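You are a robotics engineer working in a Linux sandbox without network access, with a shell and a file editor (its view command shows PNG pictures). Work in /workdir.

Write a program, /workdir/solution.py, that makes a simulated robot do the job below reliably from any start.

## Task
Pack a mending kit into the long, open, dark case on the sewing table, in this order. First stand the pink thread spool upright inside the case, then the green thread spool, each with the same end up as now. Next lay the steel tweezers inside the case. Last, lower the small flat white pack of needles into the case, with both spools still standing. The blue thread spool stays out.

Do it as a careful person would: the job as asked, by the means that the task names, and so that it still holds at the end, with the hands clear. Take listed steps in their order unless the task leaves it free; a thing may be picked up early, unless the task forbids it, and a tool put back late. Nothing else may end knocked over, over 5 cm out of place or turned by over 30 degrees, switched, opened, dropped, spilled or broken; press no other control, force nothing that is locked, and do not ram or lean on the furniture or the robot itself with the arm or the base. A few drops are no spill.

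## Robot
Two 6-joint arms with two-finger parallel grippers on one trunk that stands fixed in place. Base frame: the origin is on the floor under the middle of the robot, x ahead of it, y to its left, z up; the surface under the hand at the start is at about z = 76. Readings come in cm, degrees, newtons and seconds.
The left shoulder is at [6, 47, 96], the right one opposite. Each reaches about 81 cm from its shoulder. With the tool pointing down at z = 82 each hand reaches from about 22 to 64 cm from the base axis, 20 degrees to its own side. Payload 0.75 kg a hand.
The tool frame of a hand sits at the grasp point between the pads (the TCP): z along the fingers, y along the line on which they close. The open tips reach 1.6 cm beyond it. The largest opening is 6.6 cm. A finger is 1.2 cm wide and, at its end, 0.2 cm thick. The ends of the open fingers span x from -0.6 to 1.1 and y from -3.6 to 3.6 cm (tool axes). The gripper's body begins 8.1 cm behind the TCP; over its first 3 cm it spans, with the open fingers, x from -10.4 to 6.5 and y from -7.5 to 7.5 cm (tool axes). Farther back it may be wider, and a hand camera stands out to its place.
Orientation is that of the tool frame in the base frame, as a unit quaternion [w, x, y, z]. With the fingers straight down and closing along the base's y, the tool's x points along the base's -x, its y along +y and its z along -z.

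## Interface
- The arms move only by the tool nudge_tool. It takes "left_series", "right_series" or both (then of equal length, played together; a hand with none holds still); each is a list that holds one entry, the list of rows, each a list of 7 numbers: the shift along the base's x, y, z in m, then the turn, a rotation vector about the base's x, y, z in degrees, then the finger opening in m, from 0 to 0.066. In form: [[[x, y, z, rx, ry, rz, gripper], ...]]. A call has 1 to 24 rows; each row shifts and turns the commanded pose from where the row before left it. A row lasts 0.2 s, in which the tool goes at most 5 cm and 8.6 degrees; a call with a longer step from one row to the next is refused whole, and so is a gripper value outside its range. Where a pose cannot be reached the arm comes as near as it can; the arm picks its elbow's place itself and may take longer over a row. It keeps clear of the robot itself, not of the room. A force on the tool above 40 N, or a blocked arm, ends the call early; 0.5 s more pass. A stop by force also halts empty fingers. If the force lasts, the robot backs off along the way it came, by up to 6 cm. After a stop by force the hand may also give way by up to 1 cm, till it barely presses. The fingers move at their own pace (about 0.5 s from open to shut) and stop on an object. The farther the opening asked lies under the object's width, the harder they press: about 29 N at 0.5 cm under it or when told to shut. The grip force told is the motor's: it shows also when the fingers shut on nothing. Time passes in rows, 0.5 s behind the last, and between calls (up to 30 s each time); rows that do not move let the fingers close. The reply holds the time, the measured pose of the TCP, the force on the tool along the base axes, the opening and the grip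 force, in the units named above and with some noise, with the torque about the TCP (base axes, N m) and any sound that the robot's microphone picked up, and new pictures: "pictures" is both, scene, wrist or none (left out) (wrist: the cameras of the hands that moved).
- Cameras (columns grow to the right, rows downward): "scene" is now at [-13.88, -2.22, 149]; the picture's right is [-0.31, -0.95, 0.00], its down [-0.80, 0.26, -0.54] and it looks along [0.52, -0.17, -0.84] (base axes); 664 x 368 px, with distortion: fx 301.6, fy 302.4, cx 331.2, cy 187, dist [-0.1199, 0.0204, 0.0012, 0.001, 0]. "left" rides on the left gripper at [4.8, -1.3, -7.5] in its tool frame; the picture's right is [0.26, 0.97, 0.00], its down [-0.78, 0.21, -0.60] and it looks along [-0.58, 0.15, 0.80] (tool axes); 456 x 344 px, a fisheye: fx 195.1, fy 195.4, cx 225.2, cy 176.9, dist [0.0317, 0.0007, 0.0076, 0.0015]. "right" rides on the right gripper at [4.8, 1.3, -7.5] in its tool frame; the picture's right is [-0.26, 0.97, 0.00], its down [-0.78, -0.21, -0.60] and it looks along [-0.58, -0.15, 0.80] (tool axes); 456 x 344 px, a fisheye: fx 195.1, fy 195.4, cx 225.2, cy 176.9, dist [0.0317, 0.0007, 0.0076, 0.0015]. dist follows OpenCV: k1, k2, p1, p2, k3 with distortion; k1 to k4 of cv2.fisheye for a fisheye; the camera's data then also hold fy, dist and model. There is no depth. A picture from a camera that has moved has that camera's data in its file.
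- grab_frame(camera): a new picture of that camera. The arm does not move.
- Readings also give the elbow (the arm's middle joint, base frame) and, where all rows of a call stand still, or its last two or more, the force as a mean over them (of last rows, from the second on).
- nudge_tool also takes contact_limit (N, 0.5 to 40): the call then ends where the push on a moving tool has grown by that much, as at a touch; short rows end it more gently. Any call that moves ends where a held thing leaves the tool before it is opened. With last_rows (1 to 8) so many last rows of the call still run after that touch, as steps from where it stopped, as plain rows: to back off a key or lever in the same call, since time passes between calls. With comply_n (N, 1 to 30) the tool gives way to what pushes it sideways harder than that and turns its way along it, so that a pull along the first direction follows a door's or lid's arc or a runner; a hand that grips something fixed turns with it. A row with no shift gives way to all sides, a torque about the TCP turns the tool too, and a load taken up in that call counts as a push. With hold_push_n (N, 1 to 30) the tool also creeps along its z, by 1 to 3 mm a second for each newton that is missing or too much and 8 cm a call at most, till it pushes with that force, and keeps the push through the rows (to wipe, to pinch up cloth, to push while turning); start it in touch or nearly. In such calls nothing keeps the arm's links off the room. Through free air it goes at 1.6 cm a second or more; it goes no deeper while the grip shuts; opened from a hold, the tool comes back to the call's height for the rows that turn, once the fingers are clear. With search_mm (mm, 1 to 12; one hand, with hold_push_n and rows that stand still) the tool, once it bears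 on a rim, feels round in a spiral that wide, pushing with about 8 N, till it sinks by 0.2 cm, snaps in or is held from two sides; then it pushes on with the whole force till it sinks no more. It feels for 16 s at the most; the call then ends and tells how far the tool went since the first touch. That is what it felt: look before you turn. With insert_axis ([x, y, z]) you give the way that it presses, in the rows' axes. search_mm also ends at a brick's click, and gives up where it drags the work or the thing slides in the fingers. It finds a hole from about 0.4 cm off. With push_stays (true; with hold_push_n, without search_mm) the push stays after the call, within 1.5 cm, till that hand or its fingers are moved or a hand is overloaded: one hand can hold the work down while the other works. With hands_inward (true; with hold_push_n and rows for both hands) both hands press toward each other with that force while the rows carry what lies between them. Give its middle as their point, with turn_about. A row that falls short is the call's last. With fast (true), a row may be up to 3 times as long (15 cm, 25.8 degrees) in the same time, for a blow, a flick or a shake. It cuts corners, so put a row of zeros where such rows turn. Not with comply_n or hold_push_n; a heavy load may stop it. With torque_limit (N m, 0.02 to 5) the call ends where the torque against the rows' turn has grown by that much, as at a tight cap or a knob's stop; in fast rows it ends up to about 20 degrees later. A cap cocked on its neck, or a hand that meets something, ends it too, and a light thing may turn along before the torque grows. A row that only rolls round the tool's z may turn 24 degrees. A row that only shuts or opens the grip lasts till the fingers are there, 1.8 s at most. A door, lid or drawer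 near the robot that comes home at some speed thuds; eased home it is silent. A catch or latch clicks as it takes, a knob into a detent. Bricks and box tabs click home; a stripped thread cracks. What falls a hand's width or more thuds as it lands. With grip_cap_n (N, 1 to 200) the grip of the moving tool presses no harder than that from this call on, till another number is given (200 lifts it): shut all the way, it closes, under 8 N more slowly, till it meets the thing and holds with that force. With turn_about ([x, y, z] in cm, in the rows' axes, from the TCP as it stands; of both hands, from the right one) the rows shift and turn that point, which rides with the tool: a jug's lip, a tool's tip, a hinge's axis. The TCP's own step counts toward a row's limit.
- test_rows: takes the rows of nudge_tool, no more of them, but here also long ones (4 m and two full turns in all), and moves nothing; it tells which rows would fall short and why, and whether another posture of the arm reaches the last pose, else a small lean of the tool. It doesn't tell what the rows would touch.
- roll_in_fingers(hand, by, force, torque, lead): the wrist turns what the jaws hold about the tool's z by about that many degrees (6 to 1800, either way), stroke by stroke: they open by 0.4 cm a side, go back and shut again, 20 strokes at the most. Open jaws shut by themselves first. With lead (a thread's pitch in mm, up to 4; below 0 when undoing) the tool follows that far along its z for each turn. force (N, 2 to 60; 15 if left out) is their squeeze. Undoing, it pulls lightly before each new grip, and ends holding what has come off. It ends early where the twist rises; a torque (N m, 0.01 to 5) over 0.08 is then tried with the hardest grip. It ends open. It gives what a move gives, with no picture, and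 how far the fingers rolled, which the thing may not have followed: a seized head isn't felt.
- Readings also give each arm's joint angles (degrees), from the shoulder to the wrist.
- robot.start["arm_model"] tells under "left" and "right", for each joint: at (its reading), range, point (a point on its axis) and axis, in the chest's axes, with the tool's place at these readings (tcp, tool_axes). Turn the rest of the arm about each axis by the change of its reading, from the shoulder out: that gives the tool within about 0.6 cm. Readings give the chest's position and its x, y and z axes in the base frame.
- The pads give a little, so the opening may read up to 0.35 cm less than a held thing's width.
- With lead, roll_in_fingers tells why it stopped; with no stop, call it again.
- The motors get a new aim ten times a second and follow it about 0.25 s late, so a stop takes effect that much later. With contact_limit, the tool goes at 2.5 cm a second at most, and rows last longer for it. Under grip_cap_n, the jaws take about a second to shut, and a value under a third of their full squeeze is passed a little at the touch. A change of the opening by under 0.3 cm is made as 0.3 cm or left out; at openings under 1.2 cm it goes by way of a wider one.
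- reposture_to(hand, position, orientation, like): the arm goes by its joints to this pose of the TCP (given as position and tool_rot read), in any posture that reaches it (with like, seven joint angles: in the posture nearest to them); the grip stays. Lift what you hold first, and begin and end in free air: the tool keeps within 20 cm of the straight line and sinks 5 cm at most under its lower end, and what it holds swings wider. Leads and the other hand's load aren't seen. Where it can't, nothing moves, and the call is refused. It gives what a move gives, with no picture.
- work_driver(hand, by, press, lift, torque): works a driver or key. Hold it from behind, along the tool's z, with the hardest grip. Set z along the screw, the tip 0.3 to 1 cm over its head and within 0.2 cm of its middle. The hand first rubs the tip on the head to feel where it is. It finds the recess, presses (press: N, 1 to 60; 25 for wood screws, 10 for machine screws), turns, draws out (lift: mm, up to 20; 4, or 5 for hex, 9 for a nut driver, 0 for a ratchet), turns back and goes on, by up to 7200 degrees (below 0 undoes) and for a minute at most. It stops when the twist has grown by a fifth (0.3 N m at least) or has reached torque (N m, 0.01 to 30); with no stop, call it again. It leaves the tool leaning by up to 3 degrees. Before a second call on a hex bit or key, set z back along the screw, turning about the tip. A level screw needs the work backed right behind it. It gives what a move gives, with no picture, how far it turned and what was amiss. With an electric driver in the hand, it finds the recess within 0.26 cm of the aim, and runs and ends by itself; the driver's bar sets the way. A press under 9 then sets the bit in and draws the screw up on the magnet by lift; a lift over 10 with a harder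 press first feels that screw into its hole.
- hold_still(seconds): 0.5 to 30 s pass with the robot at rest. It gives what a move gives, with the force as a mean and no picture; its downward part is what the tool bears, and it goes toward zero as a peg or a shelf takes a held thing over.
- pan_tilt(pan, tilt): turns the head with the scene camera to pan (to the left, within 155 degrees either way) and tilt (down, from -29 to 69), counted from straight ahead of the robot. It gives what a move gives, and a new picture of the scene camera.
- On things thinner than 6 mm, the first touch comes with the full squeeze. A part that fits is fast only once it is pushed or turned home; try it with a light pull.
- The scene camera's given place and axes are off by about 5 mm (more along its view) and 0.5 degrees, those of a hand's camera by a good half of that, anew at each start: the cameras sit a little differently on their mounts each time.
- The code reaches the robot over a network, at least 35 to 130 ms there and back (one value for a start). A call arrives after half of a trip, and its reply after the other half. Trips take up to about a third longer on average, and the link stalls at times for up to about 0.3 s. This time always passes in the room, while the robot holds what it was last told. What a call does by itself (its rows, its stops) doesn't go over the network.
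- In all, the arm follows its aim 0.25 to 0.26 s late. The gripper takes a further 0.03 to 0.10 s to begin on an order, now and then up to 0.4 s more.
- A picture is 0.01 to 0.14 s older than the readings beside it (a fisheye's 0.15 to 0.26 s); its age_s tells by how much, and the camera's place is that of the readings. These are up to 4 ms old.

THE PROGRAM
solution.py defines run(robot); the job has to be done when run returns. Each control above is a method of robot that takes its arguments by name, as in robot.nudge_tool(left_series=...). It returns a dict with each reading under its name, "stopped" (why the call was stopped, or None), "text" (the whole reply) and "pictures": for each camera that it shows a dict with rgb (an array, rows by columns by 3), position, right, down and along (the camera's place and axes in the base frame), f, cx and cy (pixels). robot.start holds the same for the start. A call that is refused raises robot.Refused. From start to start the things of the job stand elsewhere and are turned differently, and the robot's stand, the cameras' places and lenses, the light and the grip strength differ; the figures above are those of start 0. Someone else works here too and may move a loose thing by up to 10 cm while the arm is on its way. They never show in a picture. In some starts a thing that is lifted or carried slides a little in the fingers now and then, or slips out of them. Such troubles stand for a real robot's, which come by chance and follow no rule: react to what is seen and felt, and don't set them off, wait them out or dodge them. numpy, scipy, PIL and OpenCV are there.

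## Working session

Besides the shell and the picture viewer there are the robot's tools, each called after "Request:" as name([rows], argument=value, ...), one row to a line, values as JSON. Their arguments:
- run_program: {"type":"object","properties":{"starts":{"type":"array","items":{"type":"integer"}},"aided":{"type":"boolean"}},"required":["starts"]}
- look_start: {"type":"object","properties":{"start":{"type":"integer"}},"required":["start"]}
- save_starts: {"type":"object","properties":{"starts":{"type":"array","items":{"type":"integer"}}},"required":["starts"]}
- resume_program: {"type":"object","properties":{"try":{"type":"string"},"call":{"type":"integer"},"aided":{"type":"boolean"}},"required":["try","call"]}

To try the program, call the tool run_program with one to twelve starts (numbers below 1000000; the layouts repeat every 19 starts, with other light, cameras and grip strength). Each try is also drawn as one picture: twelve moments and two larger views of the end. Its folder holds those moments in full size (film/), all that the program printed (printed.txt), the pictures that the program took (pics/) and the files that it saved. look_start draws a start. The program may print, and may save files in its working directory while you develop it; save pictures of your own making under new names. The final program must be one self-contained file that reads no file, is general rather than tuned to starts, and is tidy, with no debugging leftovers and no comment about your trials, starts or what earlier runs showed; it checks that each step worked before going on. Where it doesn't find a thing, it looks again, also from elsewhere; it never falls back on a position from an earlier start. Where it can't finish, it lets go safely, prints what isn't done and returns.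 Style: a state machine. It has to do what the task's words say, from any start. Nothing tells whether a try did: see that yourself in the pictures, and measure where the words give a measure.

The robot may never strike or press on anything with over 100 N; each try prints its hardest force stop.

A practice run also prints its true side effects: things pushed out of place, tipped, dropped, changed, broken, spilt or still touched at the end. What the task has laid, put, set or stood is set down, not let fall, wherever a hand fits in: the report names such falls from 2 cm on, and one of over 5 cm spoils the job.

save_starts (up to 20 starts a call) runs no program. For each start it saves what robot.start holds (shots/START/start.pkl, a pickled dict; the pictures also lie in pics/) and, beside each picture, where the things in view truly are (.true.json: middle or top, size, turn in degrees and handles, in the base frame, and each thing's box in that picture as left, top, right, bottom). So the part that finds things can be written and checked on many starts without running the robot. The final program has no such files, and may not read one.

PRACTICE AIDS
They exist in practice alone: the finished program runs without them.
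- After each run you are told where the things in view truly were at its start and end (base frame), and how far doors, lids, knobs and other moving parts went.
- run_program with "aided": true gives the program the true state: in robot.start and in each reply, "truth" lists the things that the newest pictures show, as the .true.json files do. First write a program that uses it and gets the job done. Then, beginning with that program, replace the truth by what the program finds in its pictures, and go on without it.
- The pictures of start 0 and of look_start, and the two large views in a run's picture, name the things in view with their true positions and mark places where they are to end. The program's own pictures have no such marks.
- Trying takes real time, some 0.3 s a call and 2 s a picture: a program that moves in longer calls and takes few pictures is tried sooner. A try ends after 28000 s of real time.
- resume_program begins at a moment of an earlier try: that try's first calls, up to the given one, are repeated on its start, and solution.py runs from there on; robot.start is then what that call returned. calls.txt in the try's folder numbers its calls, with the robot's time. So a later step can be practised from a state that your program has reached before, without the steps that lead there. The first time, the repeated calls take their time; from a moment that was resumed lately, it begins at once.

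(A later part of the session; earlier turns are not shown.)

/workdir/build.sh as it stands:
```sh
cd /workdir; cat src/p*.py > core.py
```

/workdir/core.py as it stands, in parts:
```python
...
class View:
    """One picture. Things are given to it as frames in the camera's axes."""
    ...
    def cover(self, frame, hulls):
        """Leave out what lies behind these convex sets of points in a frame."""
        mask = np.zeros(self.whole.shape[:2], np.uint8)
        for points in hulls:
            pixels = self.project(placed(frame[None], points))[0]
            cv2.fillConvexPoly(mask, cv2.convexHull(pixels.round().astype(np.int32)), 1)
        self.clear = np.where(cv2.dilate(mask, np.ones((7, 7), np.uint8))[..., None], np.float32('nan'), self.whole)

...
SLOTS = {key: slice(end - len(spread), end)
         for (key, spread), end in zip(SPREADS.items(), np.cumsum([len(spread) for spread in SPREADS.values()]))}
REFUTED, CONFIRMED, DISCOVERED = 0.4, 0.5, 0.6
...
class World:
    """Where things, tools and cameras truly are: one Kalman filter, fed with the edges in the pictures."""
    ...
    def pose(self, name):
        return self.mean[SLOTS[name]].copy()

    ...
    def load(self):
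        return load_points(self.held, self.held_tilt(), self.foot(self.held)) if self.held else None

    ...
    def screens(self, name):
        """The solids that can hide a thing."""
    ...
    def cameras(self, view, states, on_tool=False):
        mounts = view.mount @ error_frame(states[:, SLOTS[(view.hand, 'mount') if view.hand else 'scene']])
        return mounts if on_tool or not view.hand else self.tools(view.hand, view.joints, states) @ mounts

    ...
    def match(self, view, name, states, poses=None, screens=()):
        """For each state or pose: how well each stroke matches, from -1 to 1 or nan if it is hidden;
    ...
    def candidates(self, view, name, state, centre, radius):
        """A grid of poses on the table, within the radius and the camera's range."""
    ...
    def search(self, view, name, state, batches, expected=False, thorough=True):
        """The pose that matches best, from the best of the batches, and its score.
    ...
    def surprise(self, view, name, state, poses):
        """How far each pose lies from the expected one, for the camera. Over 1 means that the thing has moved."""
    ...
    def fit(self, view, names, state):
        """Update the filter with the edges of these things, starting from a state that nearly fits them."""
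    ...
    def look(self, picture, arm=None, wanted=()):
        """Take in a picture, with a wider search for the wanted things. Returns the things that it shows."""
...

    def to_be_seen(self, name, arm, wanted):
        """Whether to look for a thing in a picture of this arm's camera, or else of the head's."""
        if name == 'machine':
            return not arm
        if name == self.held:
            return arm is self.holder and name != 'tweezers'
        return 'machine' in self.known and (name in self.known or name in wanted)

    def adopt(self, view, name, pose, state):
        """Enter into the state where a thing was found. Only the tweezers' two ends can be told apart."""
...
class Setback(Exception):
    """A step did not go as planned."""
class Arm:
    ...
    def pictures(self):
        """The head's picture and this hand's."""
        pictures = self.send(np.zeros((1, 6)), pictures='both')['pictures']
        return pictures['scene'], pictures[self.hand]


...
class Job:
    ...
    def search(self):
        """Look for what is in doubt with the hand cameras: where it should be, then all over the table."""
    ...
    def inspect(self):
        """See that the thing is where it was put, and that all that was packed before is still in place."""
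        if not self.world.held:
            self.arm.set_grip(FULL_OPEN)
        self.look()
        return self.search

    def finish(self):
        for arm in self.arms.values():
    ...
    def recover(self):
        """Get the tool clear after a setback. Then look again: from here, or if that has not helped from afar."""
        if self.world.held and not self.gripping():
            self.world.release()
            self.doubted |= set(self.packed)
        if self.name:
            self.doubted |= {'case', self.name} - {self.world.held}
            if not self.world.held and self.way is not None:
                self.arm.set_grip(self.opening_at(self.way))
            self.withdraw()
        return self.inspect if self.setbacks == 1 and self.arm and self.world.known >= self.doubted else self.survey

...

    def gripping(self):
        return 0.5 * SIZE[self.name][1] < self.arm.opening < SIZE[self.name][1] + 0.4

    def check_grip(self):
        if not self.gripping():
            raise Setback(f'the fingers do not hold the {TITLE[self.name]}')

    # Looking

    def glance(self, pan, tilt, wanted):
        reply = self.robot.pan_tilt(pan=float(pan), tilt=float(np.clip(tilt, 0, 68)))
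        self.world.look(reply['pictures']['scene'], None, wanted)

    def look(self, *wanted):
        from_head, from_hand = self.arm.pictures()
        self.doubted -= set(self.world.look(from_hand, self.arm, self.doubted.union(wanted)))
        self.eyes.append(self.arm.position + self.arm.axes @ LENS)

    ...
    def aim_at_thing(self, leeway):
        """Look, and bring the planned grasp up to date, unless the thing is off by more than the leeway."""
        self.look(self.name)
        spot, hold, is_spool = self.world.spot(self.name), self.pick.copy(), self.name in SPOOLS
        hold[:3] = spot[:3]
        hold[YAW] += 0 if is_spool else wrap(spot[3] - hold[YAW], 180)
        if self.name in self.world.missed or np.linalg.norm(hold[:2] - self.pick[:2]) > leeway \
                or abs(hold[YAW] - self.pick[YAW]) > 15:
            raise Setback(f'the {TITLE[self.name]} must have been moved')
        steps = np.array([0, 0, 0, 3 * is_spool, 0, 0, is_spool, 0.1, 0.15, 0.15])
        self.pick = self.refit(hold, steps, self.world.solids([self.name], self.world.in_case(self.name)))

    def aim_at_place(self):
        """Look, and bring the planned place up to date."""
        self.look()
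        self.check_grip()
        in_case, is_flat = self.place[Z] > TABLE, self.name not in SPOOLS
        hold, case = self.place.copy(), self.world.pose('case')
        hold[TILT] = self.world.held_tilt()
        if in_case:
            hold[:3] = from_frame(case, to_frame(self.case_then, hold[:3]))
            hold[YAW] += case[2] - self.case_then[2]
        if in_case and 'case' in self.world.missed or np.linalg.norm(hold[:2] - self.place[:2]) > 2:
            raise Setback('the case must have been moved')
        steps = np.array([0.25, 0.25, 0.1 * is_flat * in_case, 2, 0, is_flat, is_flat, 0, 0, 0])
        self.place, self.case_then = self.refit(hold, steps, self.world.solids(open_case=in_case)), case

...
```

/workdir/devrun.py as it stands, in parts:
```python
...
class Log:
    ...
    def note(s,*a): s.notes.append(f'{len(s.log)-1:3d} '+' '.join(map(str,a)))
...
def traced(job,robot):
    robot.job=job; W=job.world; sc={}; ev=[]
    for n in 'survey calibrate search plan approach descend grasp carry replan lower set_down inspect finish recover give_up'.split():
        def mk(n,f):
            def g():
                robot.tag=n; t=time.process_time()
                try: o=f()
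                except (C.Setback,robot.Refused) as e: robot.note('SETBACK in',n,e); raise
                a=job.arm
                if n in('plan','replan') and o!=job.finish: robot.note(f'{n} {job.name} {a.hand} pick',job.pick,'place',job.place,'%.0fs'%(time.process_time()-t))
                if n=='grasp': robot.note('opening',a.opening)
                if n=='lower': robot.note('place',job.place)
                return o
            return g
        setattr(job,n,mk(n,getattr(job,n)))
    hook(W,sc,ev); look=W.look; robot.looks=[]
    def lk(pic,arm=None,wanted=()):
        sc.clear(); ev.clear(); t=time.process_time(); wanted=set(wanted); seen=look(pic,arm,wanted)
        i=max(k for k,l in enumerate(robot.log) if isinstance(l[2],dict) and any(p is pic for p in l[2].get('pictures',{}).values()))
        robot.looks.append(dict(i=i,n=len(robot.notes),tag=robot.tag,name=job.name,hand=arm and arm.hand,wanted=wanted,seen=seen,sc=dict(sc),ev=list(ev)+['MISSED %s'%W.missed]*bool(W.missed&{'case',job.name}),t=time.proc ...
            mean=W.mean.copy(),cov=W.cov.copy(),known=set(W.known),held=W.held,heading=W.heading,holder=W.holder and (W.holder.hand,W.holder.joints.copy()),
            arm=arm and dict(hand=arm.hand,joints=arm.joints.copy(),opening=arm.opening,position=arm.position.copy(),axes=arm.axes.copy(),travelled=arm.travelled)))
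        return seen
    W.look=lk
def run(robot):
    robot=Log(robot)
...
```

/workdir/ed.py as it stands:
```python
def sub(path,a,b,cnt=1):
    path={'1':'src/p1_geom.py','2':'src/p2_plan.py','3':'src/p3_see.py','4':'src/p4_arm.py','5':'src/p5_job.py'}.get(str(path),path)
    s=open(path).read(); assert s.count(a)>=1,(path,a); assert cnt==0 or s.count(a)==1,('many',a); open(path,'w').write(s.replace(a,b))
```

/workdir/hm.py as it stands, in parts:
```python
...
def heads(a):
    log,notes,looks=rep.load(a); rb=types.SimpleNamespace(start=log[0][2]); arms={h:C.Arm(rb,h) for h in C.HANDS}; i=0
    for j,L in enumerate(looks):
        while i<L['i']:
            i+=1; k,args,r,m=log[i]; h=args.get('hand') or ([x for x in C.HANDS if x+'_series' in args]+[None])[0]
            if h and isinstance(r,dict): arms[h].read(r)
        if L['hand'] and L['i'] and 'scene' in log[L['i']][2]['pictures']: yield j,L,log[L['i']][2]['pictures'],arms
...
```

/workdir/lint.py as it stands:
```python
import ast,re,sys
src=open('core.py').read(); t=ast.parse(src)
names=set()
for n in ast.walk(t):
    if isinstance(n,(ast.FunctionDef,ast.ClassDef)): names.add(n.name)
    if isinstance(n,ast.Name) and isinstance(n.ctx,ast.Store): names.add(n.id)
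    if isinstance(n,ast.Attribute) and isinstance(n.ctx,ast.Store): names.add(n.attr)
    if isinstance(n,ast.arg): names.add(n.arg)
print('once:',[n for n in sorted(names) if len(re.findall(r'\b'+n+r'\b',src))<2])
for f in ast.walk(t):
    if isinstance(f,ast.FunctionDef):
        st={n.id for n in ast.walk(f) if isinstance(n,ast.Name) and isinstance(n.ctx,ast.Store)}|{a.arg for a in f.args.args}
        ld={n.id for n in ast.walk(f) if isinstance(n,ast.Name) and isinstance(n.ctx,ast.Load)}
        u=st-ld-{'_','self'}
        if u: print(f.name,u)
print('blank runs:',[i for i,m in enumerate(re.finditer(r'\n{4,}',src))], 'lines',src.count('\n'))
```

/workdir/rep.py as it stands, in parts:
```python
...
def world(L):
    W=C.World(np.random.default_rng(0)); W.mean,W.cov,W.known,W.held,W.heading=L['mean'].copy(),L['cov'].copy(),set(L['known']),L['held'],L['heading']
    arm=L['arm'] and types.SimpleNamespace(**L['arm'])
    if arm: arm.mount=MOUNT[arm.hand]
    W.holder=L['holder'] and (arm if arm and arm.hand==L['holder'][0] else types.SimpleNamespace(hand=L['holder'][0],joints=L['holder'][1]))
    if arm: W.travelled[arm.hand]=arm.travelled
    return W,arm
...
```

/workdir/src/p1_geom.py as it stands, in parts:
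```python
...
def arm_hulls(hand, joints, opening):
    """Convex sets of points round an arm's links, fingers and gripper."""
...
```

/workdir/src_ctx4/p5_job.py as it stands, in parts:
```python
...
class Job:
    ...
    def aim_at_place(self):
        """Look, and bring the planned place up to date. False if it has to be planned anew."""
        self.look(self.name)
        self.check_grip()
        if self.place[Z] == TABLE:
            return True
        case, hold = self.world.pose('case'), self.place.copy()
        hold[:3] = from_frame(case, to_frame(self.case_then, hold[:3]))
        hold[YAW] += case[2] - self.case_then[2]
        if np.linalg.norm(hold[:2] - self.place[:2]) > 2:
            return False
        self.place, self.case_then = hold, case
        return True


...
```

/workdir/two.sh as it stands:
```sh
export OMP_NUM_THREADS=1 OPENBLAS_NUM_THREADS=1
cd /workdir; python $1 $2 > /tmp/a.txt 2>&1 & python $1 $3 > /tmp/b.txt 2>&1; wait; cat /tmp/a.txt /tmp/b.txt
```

```bash
cd /workdir && cat > cv3r.py <<'E'
import pickle,glob,numpy as np
np.set_printoptions(precision=1,suppress=True,linewidth=170)
R=[r for f in glob.glob('/tmp/cv_*.pkl') for r in pickle.load(open(f,'rb'))]
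def verdict(r,m,e,f):
    gain=r['fv'][0]-r['nv'][0]
    if r['sur']>1 and gain>m and r['fv'][1]>=e: return 'far'
    if r['share']>=.1 and (r['q']<.4 or r['nv'][2]-r['fv'][2]>=f and r['sur']>1): return 'miss'
    if r['nerr']<1.5 and r['kind'] and r['q']>.5 and r['share']>=.1: return 'near'
for m,e,f in((3,3,99),(4,3,99),(5,3,99),(4,4,99),(4,3,3),(4,3,4),(4,3,5),(8,0,99)):
    fa=[(r['cam'],verdict(r,m,e,f)) for r in R if r['kind']==0 and verdict(r,m,e,f)]
    un=[a for a,b in zip(R[::2],R[1::2]) if a['kind'] and not verdict(a,m,e,f) and not verdict(b,m,e,f)]
    bad=[(r['cam'],round(r['ferr'],1)) for r in R if r['kind'] and verdict(r,m,e,f)=='far' and (r['ferr']>2 or abs(r['fyaw'])>8)]
    print(m,e,f,'false',fa,'unnoticed',[(r['tag'][:4],r['kind'],round(r['d'],1)) for r in un],'bad',bad,'hand only: %.2f'%np.mean([bool(verdict(r,m,e,f)) for r in R[1::2] if r['kind']]))
print('unpinned',[(a['tag'][:4],a['nv'][1],b['nv'][1]) for a,b in zip(R[::2],R[1::2]) if not a['kind'] and max(a['nv'][1],b['nv'][1])<3])
E
python cv3r.py
```

```text
3 3 99 false [('hand', 'far'), ('hand', 'far'), ('hand', 'far'), ('hand', 'far'), ('hand', 'far'), ('hand', 'far'), ('hand', 'far'), ('hand', 'far'), ('hand', 'far'), ('hand', 'far'), ('hand', 'far'), ('hand', 'far')] unnoticed [('lowe', 1, 4.2), ('carr', 1, 3.4), ('desc', 2, 3.3), ('appr', 1, 9.8), ('desc', 1, 6.4)] bad [('hand', np.float64(1.9)), ('hand', np.float64(1.8)), ('hand', np.float64(9.2)), ('hand', np.float64(4.4)), ('head', np.float64(3.4)), ('hand', np.float64(2.5)), ('hand', np.float64(1.2)), ('hand', np.float64(9.1)), ('hand', np.float64(7.6)), ('hand', np.float64(2.9)), ('hand', np.float64(3.0)), ('hand', np.float64(2.0)), ('hand', np.float64(12.2)), ('hand', np.float64(14.0)), ('hand', np.float64(11.7)), ('hand', np.float64(10.0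)), ('hand', np.float64(8.8)), ('hand', np.float64(8.9)), ('hand', np.float64(6.6)), ('hand', np.float64(5.4)), ('hand', np.float64(6.6)), ('hand', np.float64(10.1)), ('hand', np.float64(10.1)), ('hand', np.float64(18.5)), ('hand', np.float64(7.4)), ('hand', np.float64(7.4)), ('hand', np.float64(17.6)), ('head', np.float64(2.5)), ('head', np.float64(2.0)), ('hand', np.float64(4.7)), ('hand', np.float64(4.6)), ('head', np.float64(2.0)), ('head', np.float64(3.1)), ('hand', np.float64(8.4)), ('hand', np.float64(9.7)), ('hand', np.float64(2.6)), ('hand', np.float64(2.5)), ('hand', np.float64(2.8)), ('hand', np.float64(7.2)), ('hand', np.float64(10.2)), ('hand', np.float64(10.2)), ('head', np.float64(13.1)), ('hand', np.float64(8.3)), ('head', np.float64(1.9)), ('hand', np.float64(4.4)), ('hand', np.float64(4.3))] hand only: 0.71
4 3 99 false [('hand', 'far'), ('hand', 'far'), ('hand', 'far'), ('hand', 'far'), ('hand', 'far'), ('hand', 'far'), ('hand', 'far')] unnoticed [('lowe', 1, 4.2), ('carr', 1, 3.4), ('desc', 2, 3.3), ('appr', 1, 9.8), ('desc', 1, 6.4), ('appr', 2, 3.2)] bad [('hand', np.float64(1.9)), ('hand', np.float64(1.8)), ('hand', np.float64(9.2)), ('hand', np.float64(4.4)), ('head', np.float64(3.4)), ('hand', np.float64(2.5)), ('hand', np.float64(1.2)), ('hand', np.float64(9.1)), ('hand', np.float64(7.6)), ('hand', np.float64(2.9)), ('hand', np.float64(3.0)), ('hand', np.float64(2.0)), ('hand', np.float64(12.2)), ('hand', np.float64(11.7)), ('hand', np.float64(8.8)), ('hand', np.float64(8.9)), ('hand', np.float64(6.6)), ('hand', np.float64(5.4)), ('hand', np.float64(6.6)), ('hand', np.float64(10.1)), ('hand', np.float64(10.1)), ('hand', np.float64(18.5)), ('hand', np.float64(7.4)), ('hand', np.float64(7.4)), ('head', np.float64(2.5)), ('head', np.float64(2.0)),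 ('hand', np.float64(4.7)), ('hand', np.float64(4.6)), ('head', np.float64(2.0)), ('head', np.float64(3.1)), ('hand', np.float64(8.4)), ('hand', np.float64(9.7)), ('hand', np.float64(2.6)), ('hand', np.float64(2.5)), ('hand', np.float64(2.8)), ('hand', np.float64(10.2)), ('hand', np.float64(10.2)), ('head', np.float64(13.1)), ('hand', np.float64(8.3)), ('head', np.float64(1.9)), ('hand', np.float64(4.4)), ('hand', np.float64(4.3))] hand only: 0.69
5 3 99 false [('hand', 'far'), ('hand', 'far')] unnoticed [('lowe', 1, 4.2), ('desc', 2, 3.4), ('carr', 1, 3.4), ('desc', 2, 4.2), ('desc', 2, 3.3), ('lowe', 2, 3.6), ('appr', 1, 9.8), ('desc', 1, 6.4), ('appr', 2, 3.2)] bad [('hand', np.float64(1.9)), ('hand', np.float64(1.8)), ('hand', np.float64(9.2)), ('hand', np.float64(4.4)), ('head', np.float64(3.4)), ('hand', np.float64(2.5)), ('hand', np.float64(1.2)), ('hand', np.float64(9.1)), ('hand', np.float64(7.6)), ('hand', np.float64(3.0)), ('hand', np.float64(12.2)), ('hand', np.float64(11.7)), ('hand', np.float64(8.8)), ('hand', np.float64(8.9)), ('hand', np.float64(5.4)), ('hand', np.float64(6.6)), ('hand', np.float64(10.1)), ('hand', np.float64(10.1)), ('hand', np.float64(18.5)), ('hand', np.float64(7.4)), ('head', np.float64(2.5)), ('head', np.float64(2.0)), ('hand', np.float64(4.6)), ('head', np.float64(2.0)), ('head', np.float64(3.1)), ('hand', np.float64(8.4)), ('hand', np.float64(9.7)), ('hand', np.float64(2.6)), ('hand', np.float64(2.5)), ('hand', np.float64(2.8)), ('hand', np.float64(10.2)), ('hand', np.float64(10.2)), ('head', np.float64(13.1)), ('hand', np.float64(8.3)), ('head', np.float64(1.9)), ('hand', np.float64(4.4)), ('hand', np.float64(4.3))] hand only: 0.67
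4 4 99 false [('hand', 'far'), ('hand', 'far'), ('hand', 'far'), ('hand', 'far'), ('hand', 'far'), ('hand', 'far')] unnoticed [('lowe', 1, 4.2), ('carr', 1, 3.4), ('carr', 1, 3.4), ('desc', 2, 3.3), ('appr', 1, 9.8), ('desc', 1, 6.4), ('appr', 2, 3.2)] bad [('hand', np.float64(1.9)), ('hand', np.float64(1.8)), ('hand', np.float64(9.2)), ('hand', np.float64(4.4)), ('head', np.float64(3.4)), ('hand', np.float64(2.5)), ('hand', np.float64(1.2)), ('hand', np.float64(9.1)), ('hand', np.float64(7.6)), ('hand', np.float64(2.9)), ('hand', np.float64(3.0)), ('hand', np.float64(2.0)), ('hand', np.float64(12.2)), ('hand', np.float64(8.8)), ('hand', np.float64(8.9)), ('hand', np.float64(6.6)), ('hand', np.float64(5.4)), ('hand', np.float64(6.6)), ('hand', np.float64(10.1)), ('hand', np.float64(10.1)), ('hand', np.float64(18.5)), ('hand', np.float64(7.4)), ('hand', np.float64(7.4)), ('head', np.float64(2.5)), ('head', np.float64(2.0)), ('head', np.float64(2.0)), ('head', np.float64(3.1)), ('hand', np.float64(8.4)), ('hand', np.float64(9.7)), ('hand', np.float64(2.6)), ('hand', np.float64(2.5)), ('hand', np.float64(2.8)), ('hand', np.float64(10.2)), ('hand', np.float64(10.2)), ('head', np.float64(13.1)), ('head', np.float64(1.9)), ('hand', np.float64(4.4)), ('hand', np.float64(4.3))] hand only: 0.63
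4 3 3 false [('hand', 'far'), ('hand', 'far'), ('hand', 'far'), ('hand', 'far'), ('hand', 'far'), ('hand', 'far'), ('hand', 'far')] unnoticed [('lowe', 1, 4.2), ('carr', 1, 3.4), ('desc', 2, 3.3), ('appr', 1, 9.8), ('desc', 1, 6.4), ('appr', 2, 3.2)] bad [('hand', np.float64(1.9)), ('hand', np.float64(1.8)), ('hand', np.float64(9.2)), ('hand', np.float64(4.4)), ('head', np.float64(3.4)), ('hand', np.float64(2.5)), ('hand', np.float64(1.2)), ('hand', np.float64(9.1)), ('hand', np.float64(7.6)), ('hand', np.float64(2.9)), ('hand', np.float64(3.0)), ('hand', np.float64(2.0)), ('hand', np.float64(12.2)), ('hand', np.float64(11.7)), ('hand', np.float64(8.8)), ('hand', np.float64(8.9)), ('hand', np.float64(6.6)), ('hand', np.float64(5.4)), ('hand', np.float64(6.6)), ('hand', np.float64(10.1)), ('hand', np.float64(10.1)), ('hand', np.float64(18.5)), ('hand', np.float64(7.4)), ('hand', np.float64(7.4)), ('head', np.float64(2.5)), ('head', np.float64(2.0)), ('hand', np.float64(4.7)), ('hand', np.float64(4.6)), ('head', np.float64(2.0)), ('head', np.float64(3.1)), ('hand', np.float64(8.4)), ('hand', np.float64(9.7)), ('hand', np.float64(2.6)), ('hand', np.float64(2.5)), ('hand', np.float64(2.8)), ('hand', np.float64(10.2)), ('hand', np.float64(10.2)), ('head', np.float64(13.1)), ('hand', np.float64(8.3)), ('head', np.float64(1.9)), ('hand', np.float64(4.4)), ('hand', np.float64(4.3))] hand only: 0.73
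4 3 4 false [('hand', 'far'), ('hand', 'far'), ('hand', 'far'), ('hand', 'far'), ('hand', 'far'), ('hand', 'far'), ('hand', 'far')] unnoticed [('lowe', 1, 4.2), ('carr', 1, 3.4), ('desc', 2, 3.3), ('appr', 1, 9.8), ('desc', 1, 6.4), ('appr', 2, 3.2)] bad [('hand', np.float64(1.9)), ('hand', np.float64(1.8)), ('hand', np.float64(9.2)), ('hand', np.float64(4.4)), ('head', np.float64(3.4)), ('hand', np.float64(2.5)), ('hand', np.float64(1.2)), ('hand', np.float64(9.1)), ('hand', np.float64(7.6)), ('hand', np.float64(2.9)), ('hand', np.float64(3.0)), ('hand', np.float64(2.0)), ('hand', np.float64(12.2)), ('hand', np.float64(11.7)), ('hand', np.float64(8.8)), ('hand', np.float64(8.9)), ('hand', np.float64(6.6)), ('hand', np.float64(5.4)), ('hand', np.float64(6.6)), ('hand', np.float64(10.1)), ('hand', np.float64(10.1)), ('hand', np.float64(18.5)), ('hand', np.float64(7.4)), ('hand', np.float64(7.4)), ('head', np.float64(2.5)), ('head', np.float64(2.0)), ('hand', np.float64(4.7)), ('hand', np.float64(4.6)), ('head', np.float64(2.0)), ('head', np.float64(3.1)), ('hand', np.float64(8.4)), ('hand', np.float64(9.7)), ('hand', np.float64(2.6)), ('hand', np.float64(2.5)), ('hand', np.float64(2.8)), ('hand', np.float64(10.2)), ('hand', np.float64(10.2)), ('head', np.float64(13.1)), ('hand', np.float64(8.3)), ('head', np.float64(1.9)), ('hand', np.float64(4.4)), ('hand', np.float64(4.3))] hand only: 0.72
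4 3 5 false [('hand', 'far'), ('hand', 'far'), ('hand', 'far'), ('hand', 'far'), ('hand', 'far'), ('hand', 'far'), ('hand', 'far')] unnoticed [('lowe', 1, 4.2), ('carr', 1, 3.4), ('desc', 2, 3.3), ('appr', 1, 9.8), ('desc', 1, 6.4), ('appr', 2, 3.2)] bad [('hand', np.float64(1.9)), ('hand', np.float64(1.8)), ('hand', np.float64(9.2)), ('hand', np.float64(4.4)), ('head', np.float64(3.4)), ('hand', np.float64(2.5)), ('hand', np.float64(1.2)), ('hand', np.float64(9.1)), ('hand', np.float64(7.6)), ('hand', np.float64(2.9)), ('hand', np.float64(3.0)), ('hand', np.float64(2.0)), ('hand', np.float64(12.2)), ('hand', np.float64(11.7)), ('hand', np.float64(8.8)), ('hand', np.float64(8.9)), ('hand', np.float64(6.6)), ('hand', np.float64(5.4)), ('hand', np.float64(6.6)), ('hand', np.float64(10.1)), ('hand', np.float64(10.1)), ('hand', np.float64(18.5)), ('hand', np.float64(7.4)), ('hand', np.float64(7.4)), ('head', np.float64(2.5)), ('head', np.float64(2.0)), ('hand', np.float64(4.7)), ('hand', np.float64(4.6)), ('head', np.float64(2.0)), ('head', np.float64(3.1)), ('hand', np.float64(8.4)), ('hand', np.float64(9.7)), ('hand', np.float64(2.6)), ('hand', np.float64(2.5)), ('hand', np.float64(2.8)), ('hand', np.float64(10.2)), ('hand', np.float64(10.2)), ('head', np.float64(13.1)), ('hand', np.float64(8.3)), ('head', np.float64(1.9)), ('hand', np.float64(4.4)), ('hand', np.float64(4.3))] hand only: 0.71
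8 0 99 false [] unnoticed [('desc', 2, 4.4), ('lowe', 1, 4.2), ('desc', 2, 3.4), ('lowe', 1, 3.7), ('appr', 1, 3.2), ('appr', 1, 8.0), ('carr', 1, 3.4), ('desc', 2, 4.2), ('carr', 1, 3.4), ('desc', 2, 3.3), ('lowe', 2, 3.6), ('desc', 1, 3.2), ('desc', 1, 3.4), ('appr', 1, 9.8), ('desc', 1, 6.4), ('appr', 2, 3.2)] bad [('hand', np.float64(2.1)), ('hand', np.float64(2.1)), ('hand', np.float64(3.8)), ('hand', np.float64(7.9)), ('hand', np.float64(5.4)), ('head', np.float64(3.4)), ('hand', np.float64(1.2)), ('hand', np.float64(10.0)), ('hand', np.float64(9.1)), ('hand', np.float64(3.6)), ('hand', np.float64(2.7)), ('hand', np.float64(4.6)), ('hand', np.float64(10.1)), ('hand', np.float64(3.4)), ('hand', np.float64(3.3)), ('hand', np.float64(3.0)), ('hand', np.float64(9.2)), ('hand', np.float64(12.2)), ('hand', np.float64(9.5)), ('hand', np.float64(2.7)), ('hand', np.float64(8.9)), ('hand', np.float64(6.6)), ('hand', np.float64(10.1)), ('hand', np.float64(10.1)), ('hand', np.float64(18.5)), ('head', np.float64(2.5)), ('head', np.float64(2.0)), ('hand', np.float64(11.1)), ('hand', np.float64(10.5)), ('hand', np.float64(8.6)), ('head', np.float64(2.0)), ('head', np.float64(3.1)), ('hand', np.float64(4.6)), ('hand', np.float64(3.5)), ('hand', np.float64(8.0)), ('hand', np.float64(9.7)), ('hand', np.float64(2.6)), ('hand', np.float64(2.5)), ('hand', np.float64(2.8)), ('hand', np.float64(8.9)), ('hand', np.float64(10.2)), ('head', np.float64(4.2)), ('hand', np.float64(2.9)), ('head', np.float64(13.1)), ('hand', np.float64(3.2)), ('hand', np.float64(8.3)), ('hand', np.float64(13.2)), ('head', np.float64(1.9)), ('hand', np.float64(4.3))] hand only: 0.63
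unpinned [('appr', np.int64(0), np.int64(0)), ('desc', np.int64(0), np.int64(0))]
```

```bash
cd /workdir; cat wm.py | head -30; for r in 010 011 012 013 014 016 017 021 023 024 025; do python wm.py $r 2>/dev/null | cut -c1-170; done | head -60
```

```text
# worker moves in the logs: jumps of a thing on the table that was not held
import pickle,glob,sys,numpy as np,lay
from t3 import truth_of
import core as C
np.set_printoptions(precision=1,suppress=True,linewidth=170,sign=' ')
for d in sorted(glob.glob('runs/0[1-9][0-9]_start*')):
    try: log=pickle.load(open(d+'/log.pkl','rb'))
    except Exception as e: continue
    if len(log[0])!=4 or log[0][0]!='start': continue
    last=lay.layout(int(d.split('start')[1])); touched=set(); o=[]
    for i,(k,a,r,meta) in enumerate(log):
        if meta.get('held'): touched.add(meta['held'])
        if not isinstance(r,dict) or not r.get('truth'): continue
        before={n:v.copy() for n,v in last.items()}
        try: T=truth_of(r,last)
        except Exception as e: continue
        for n in T:
            if n in before and n not in touched and np.linalg.norm(last[n][:2]-before[n][:2])>1.5: o.append(f"{i} {meta.get('tag')}/{meta.get('name')}: {n} {before[n]}->{last[n]} d={np.linalg.norm(last[n][:2]-before[n][:2]):.1f}")
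    if o: print(d[5:],*o[:3],sep='\n    ')
010_start12
    16 grasp/pink: pink [  48.    24.5 -106. ]->[  46.9   23.4 -106. ] d=1.6
    17 grasp/pink: pink [  46.9   23.4 -106. ]->[  40.9   19.6 -106. ] d=7.1
    18 carry/pink: pink [  40.9   19.6 -106. ]->[ 36.9  13.4  60. ] d=7.4
010_start17
    16 carry/pink: pink [29.3  1.9 -1. ]->[ 41.7   9.7  95. ] d=14.6
    33 descend/green: green [ 29.5 -18.2 -58. ]->[ 35.9 -22.9 -55. ] d=7.9
    46 carry/green: green [ 36.  -22.8 -55. ]->[ 44.7  -6.9 109. ] d=18.1
010_start3
    16 carry/pink: pink [ 40.3  14.4 -97. ]->[37.5 -0.6 49. ] d=15.3
    40 carry/green: green [  45.1  -14.4 -130. ]->[37.4 -0.6 48. ] d=15.8
    40 carry/green: pink [37.4 -0.6 48. ]->[ 38.7   0.4  67. ] d=1.6
010_start9
    16 grasp/pink: pink [ 53.9  22.3  36. ]->[ 54.9  21.   34. ] d=1.6
    17 carry/pink: pink [ 54.9  21.   34. ]->[  36.5    9.3  114. ] d=21.8
    43 carry/pink: green [ 43.2  -6.6 -18. ]->[57.7 -5.2 76. ] d=14.6
011_start19
    11 descend/pink: pink [ 34.7  19.1  91. ]->[ 31.2  13.1  95. ] d=6.9
012_start10
    73 descend/tweezers: tweezers [  30.     0.9 -120. ]->[  35.8   -0.5 -119. ] d=6.0
    74 descend/tweezers: tweezers [  35.8   -0.5 -119. ]->[  37.8   -1.  -117. ] d=2.1
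012_start13
    68 descend/tweezers: tweezers [ 34.1  22.7 -58. ]->[ 28.4  28.2 -56. ] d=7.9
012_start8
    43 descend/green: green [ 30.4 -10.8 107. ]->[ 37.6 -11.6 110. ] d=7.2
013_start31
    9 approach/pink: pink [  47.5   25.2 -104. ]->[  46.6   22.1 -105. ] d=3.2
    10 approach/pink: pink [  46.6   22.1 -105. ]->[  45.1   16.8 -106. ] d=5.5
014_start34
    37 descend/green: green [ 25.2 -16.9 105. ]->[ 27.2 -22.7 110. ] d=6.1
014_start35
    36 approach/green: green [ 36.9 -19.7 -85. ]->[ 29.7 -24.5 -83. ] d=8.7
016_start46
    10 descend/pink: pink [  36.5   13.  -161. ]->[  38.6    5.2 -163. ] d=8.1
016_start50
    87 descend/pack: pack [ 42.  -12.8  12. ]->[46.7 -4.6 14. ] d=9.5
017_start60
    10 descend/pink: pink [ 40.   14.5 -98. ]->[ 48.   12.9 -99. ] d=8.2
    11 descend/pink: pink [ 48.   12.9 -99. ]->[ 49.6  12.6 -99. ] d=1.6
017_start62
    11 descend/pink: pink [  47.9   23.  -164. ]->[  43.8   15.7 -165. ] d=8.4
017_start78
    112 descend/pack: pack [ 59.6  47.9 -15. ]->[ 56.1  54.  -16. ] d=7.0
018_start77
    52 descend/green: green [ 40.4 -31.  162. ]->[ 46.9 -28.  161. ] d=7.2
018_start80
    49 survey/green: blue [ 50.5 -28.  -90. ]->[ 29.6 -50.6 155. ] d=30.8
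    50 survey/green: blue [ 29.6 -50.6 155. ]->[ 22.7 -51.7 127. ] d=7.0
    52 search/green: blue [ 22.7 -51.7 127. ]->[ 50.5 -28.  -90. ] d=36.5
021_start105
    62 descend/tweezers: tweezers [  30.     0.9 -120. ]->[  33.8   -3.6 -121. ] d=5.9
    63 descend/tweezers: tweezers [  33.8   -3.6 -121. ]->[  35.8   -5.9 -121. ] d=3.0
021_start120
    62 descend/tweezers: tweezers [  41.    23.3 -120. ]->[  33.4   24.5 -120. ] d=7.7
023_start120
    9 approach/pink: case [48.3 -2.5 88. ]->[ 47.8   7.   89. ] d=9.5
024_start105
    11 descend/pink: pink [ 41.3   6.6 -25. ]->[ 38.3  -1.  -23. ] d=8.2
    12 descend/pink: pink [ 38.3  -1.  -23. ]->[ 37.5  -2.7 -23. ] d=1.9
025_start122
```

```bash
cd /workdir && python - <<'E'
from ed import sub
sub(3,'''    def to_be_seen(self, name, arm, wanted):''','''    def watch(self, picture, arms):
        """Whether the case has stayed put, for all that a picture of the head's shows of it past the arms.

        Slid along its length, the case still matches on its long sides. So the strokes vote between its
        place and the best place round about.
        """
        if 'case' not in self.known:
            return True
        view, state, expected = View(picture), self.mean.copy(), self.pose('case')
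        view.cover(np.linalg.inv(self.cameras(view, state[None])[0]),
                   [hull for arm in arms for hull in arm_hulls(arm.hand, arm.joints, arm.opening)])
        draws = expected + self.rng.normal(size=(400, 3)) * [0.4, 0.4, 2]
        near, _ = self.search(view, 'case', state, [draws], True)
        far, score = self.search(view, 'case', state, [draws, *self.candidates(view, 'case', state, expected, 14)])
        contrasts = self.match(view, 'case', state[None], np.array([near, far]), self.screens('case'))[0]
        near_votes, far_votes = np.nansum(2 * np.clip(contrasts, 0, 1) - 1, 1)
        if far_votes < near_votes + 3 or self.surprise(view, 'case', state, far[None]) < 1:
            return True
        if score > DISCOVERED:
            self.adopt(view, 'case', far, state)
            self.fit(view, ['case'], state)
        return False

    def to_be_seen(self, name, arm, wanted):''')
sub(5,'''        reply = self.robot.pan_tilt(pan=float(pan), tilt=float(np.clip(tilt, 0, 68)))
        self.world.look(reply['pictures']['scene'], None, wanted)
''','''        picture = self.robot.pan_tilt(pan=float(pan), tilt=float(np.clip(tilt, 0, 68)))['pictures']['scene']
        self.world.watch(picture, self.arms.values())
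        self.world.look(picture, None, wanted)
''')
sub(5,'''        from_head, from_hand = self.arm.pictures()
        self.doubted -= set(self.world.look(from_hand, self.arm, self.doubted.union(wanted)))
''','''        """Look with the hand's camera, while the head keeps an eye on the case."""
        from_head, from_hand = self.arm.pictures()
        case_stays = self.world.watch(from_head, self.arms.values())
        self.doubted -= set(self.world.look(from_hand, self.arm, self.doubted.union(wanted)))
        if not case_stays or 'case' in self.world.missed:
            self.doubted.add('case')
''')
sub(5,'''    # Looking
''','''    def check_case(self):
        if 'case' in self.doubted:
            raise Setback('the case must have been moved')

    # Looking
''')
sub(5,'''        self.look(self.name)
        spot,''','''        self.look(self.name)
        self.check_case()
        spot,''')
sub(5,'''        self.look()
        self.check_grip()
        in_case,''','''        self.look()
        self.check_grip()
        self.check_case()
        in_case,''')
sub(5,'''        if in_case and 'case' in self.world.missed or np.linalg.norm(hold[:2] - self.place[:2]) > 2:
            raise Setback('the case must have been moved')''','''        if np.linalg.norm(hold[:2] - self.place[:2]) > 2:
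            raise Setback('the case is not where it was thought to be')''')
sub(5,'''        """Get the tool clear after a setback. Then look again: from here, or if that has not helped from afar."""
''','''        """Get the tool clear after a setback. Then look again: from here if it was a small one, else from afar."""
        is_small = self.setbacks == 1 and self.arm and 'case' not in self.doubted
''')
sub(5,"return self.inspect if self.setbacks == 1 and self.arm and self.world.known >= self.doubted else self.survey","return self.inspect if is_small and self.world.known >= self.doubted else self.survey")
sub('devrun.py',"    W.look=lk\n","""    W.look=lk; watch=W.watch
    def wa(pic,arms):
        before=W.pose('case'); ok=watch(pic,arms)
        if not ok: robot.note('WATCH case',before,'->',W.pose('case'))
        return ok
    W.watch=wa
""")
E
sh build.sh; python lint.py; cat > tw.py <<'E'
# World.watch on logged pictures, unmoved and with simulated shifts
import sys,numpy as np,core as C,rep,hm
rng=np.random.default_rng(2); res={0:[],1:[],2:[]}
for a in sys.argv[1:]:
    for j,L,pics,arms in hm.heads(a):
        for kind in range(3):
            W,arm=rep.world(L); true=W.pose('case'); ang=true[2]+[0,rng.choice([0,180])+rng.normal()*4,rng.uniform(0,360)][kind]; d=rng.uniform(5,10)*(kind>0)
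            W.mean[C.SLOTS['case']][:2]+=d*np.array([np.cos(np.radians(ang)),np.sin(np.radians(ang))]); e=W.pose('case')
            ok=W.watch(pics['scene'],arms.values()); res[kind].append((ok,not np.allclose(e,W.pose('case')),np.linalg.norm((W.pose('case')-true)[:2])))
            if ok!=(kind==0): print(a,j,L['tag'],kind,'d %.1f'%d,'ALARM' if kind==0 else 'unnoticed')
for k,r in res.items():
    r=np.array(r,float); print(k,len(r),'alarms',int((1-r[:,0]).sum()),'adopted',int(r[:,1].sum()),np.percentile(r[r[:,1]>0,2],[50,90,100]).round(2) if r[:,1].any() else '')
E
bash two.sh tw.py "025_start122 025_start124 025_start135" "025_start123 025_start125 025_start126"
```

```text
once: []
blank runs: [] lines 1850
025_start135 14 approach 1 d 9.7 unnoticed
025_start135 15 descend 0 d 0.0 ALARM
025_start135 15 descend 1 d 6.5 unnoticed
0 74 alarms 1 adopted 0 
1 74 alarms 72 adopted 66 [ 0.2  0.6  0.6]
2 74 alarms 74 adopted 66 [ 0.2  0.6  0.6]
0 85 alarms 0 adopted 0 
1 85 alarms 85 adopted 78 [ 0.2  0.3  0.6]
2 85 alarms 85 adopted 78 [ 0.2  0.4  2.1]
```

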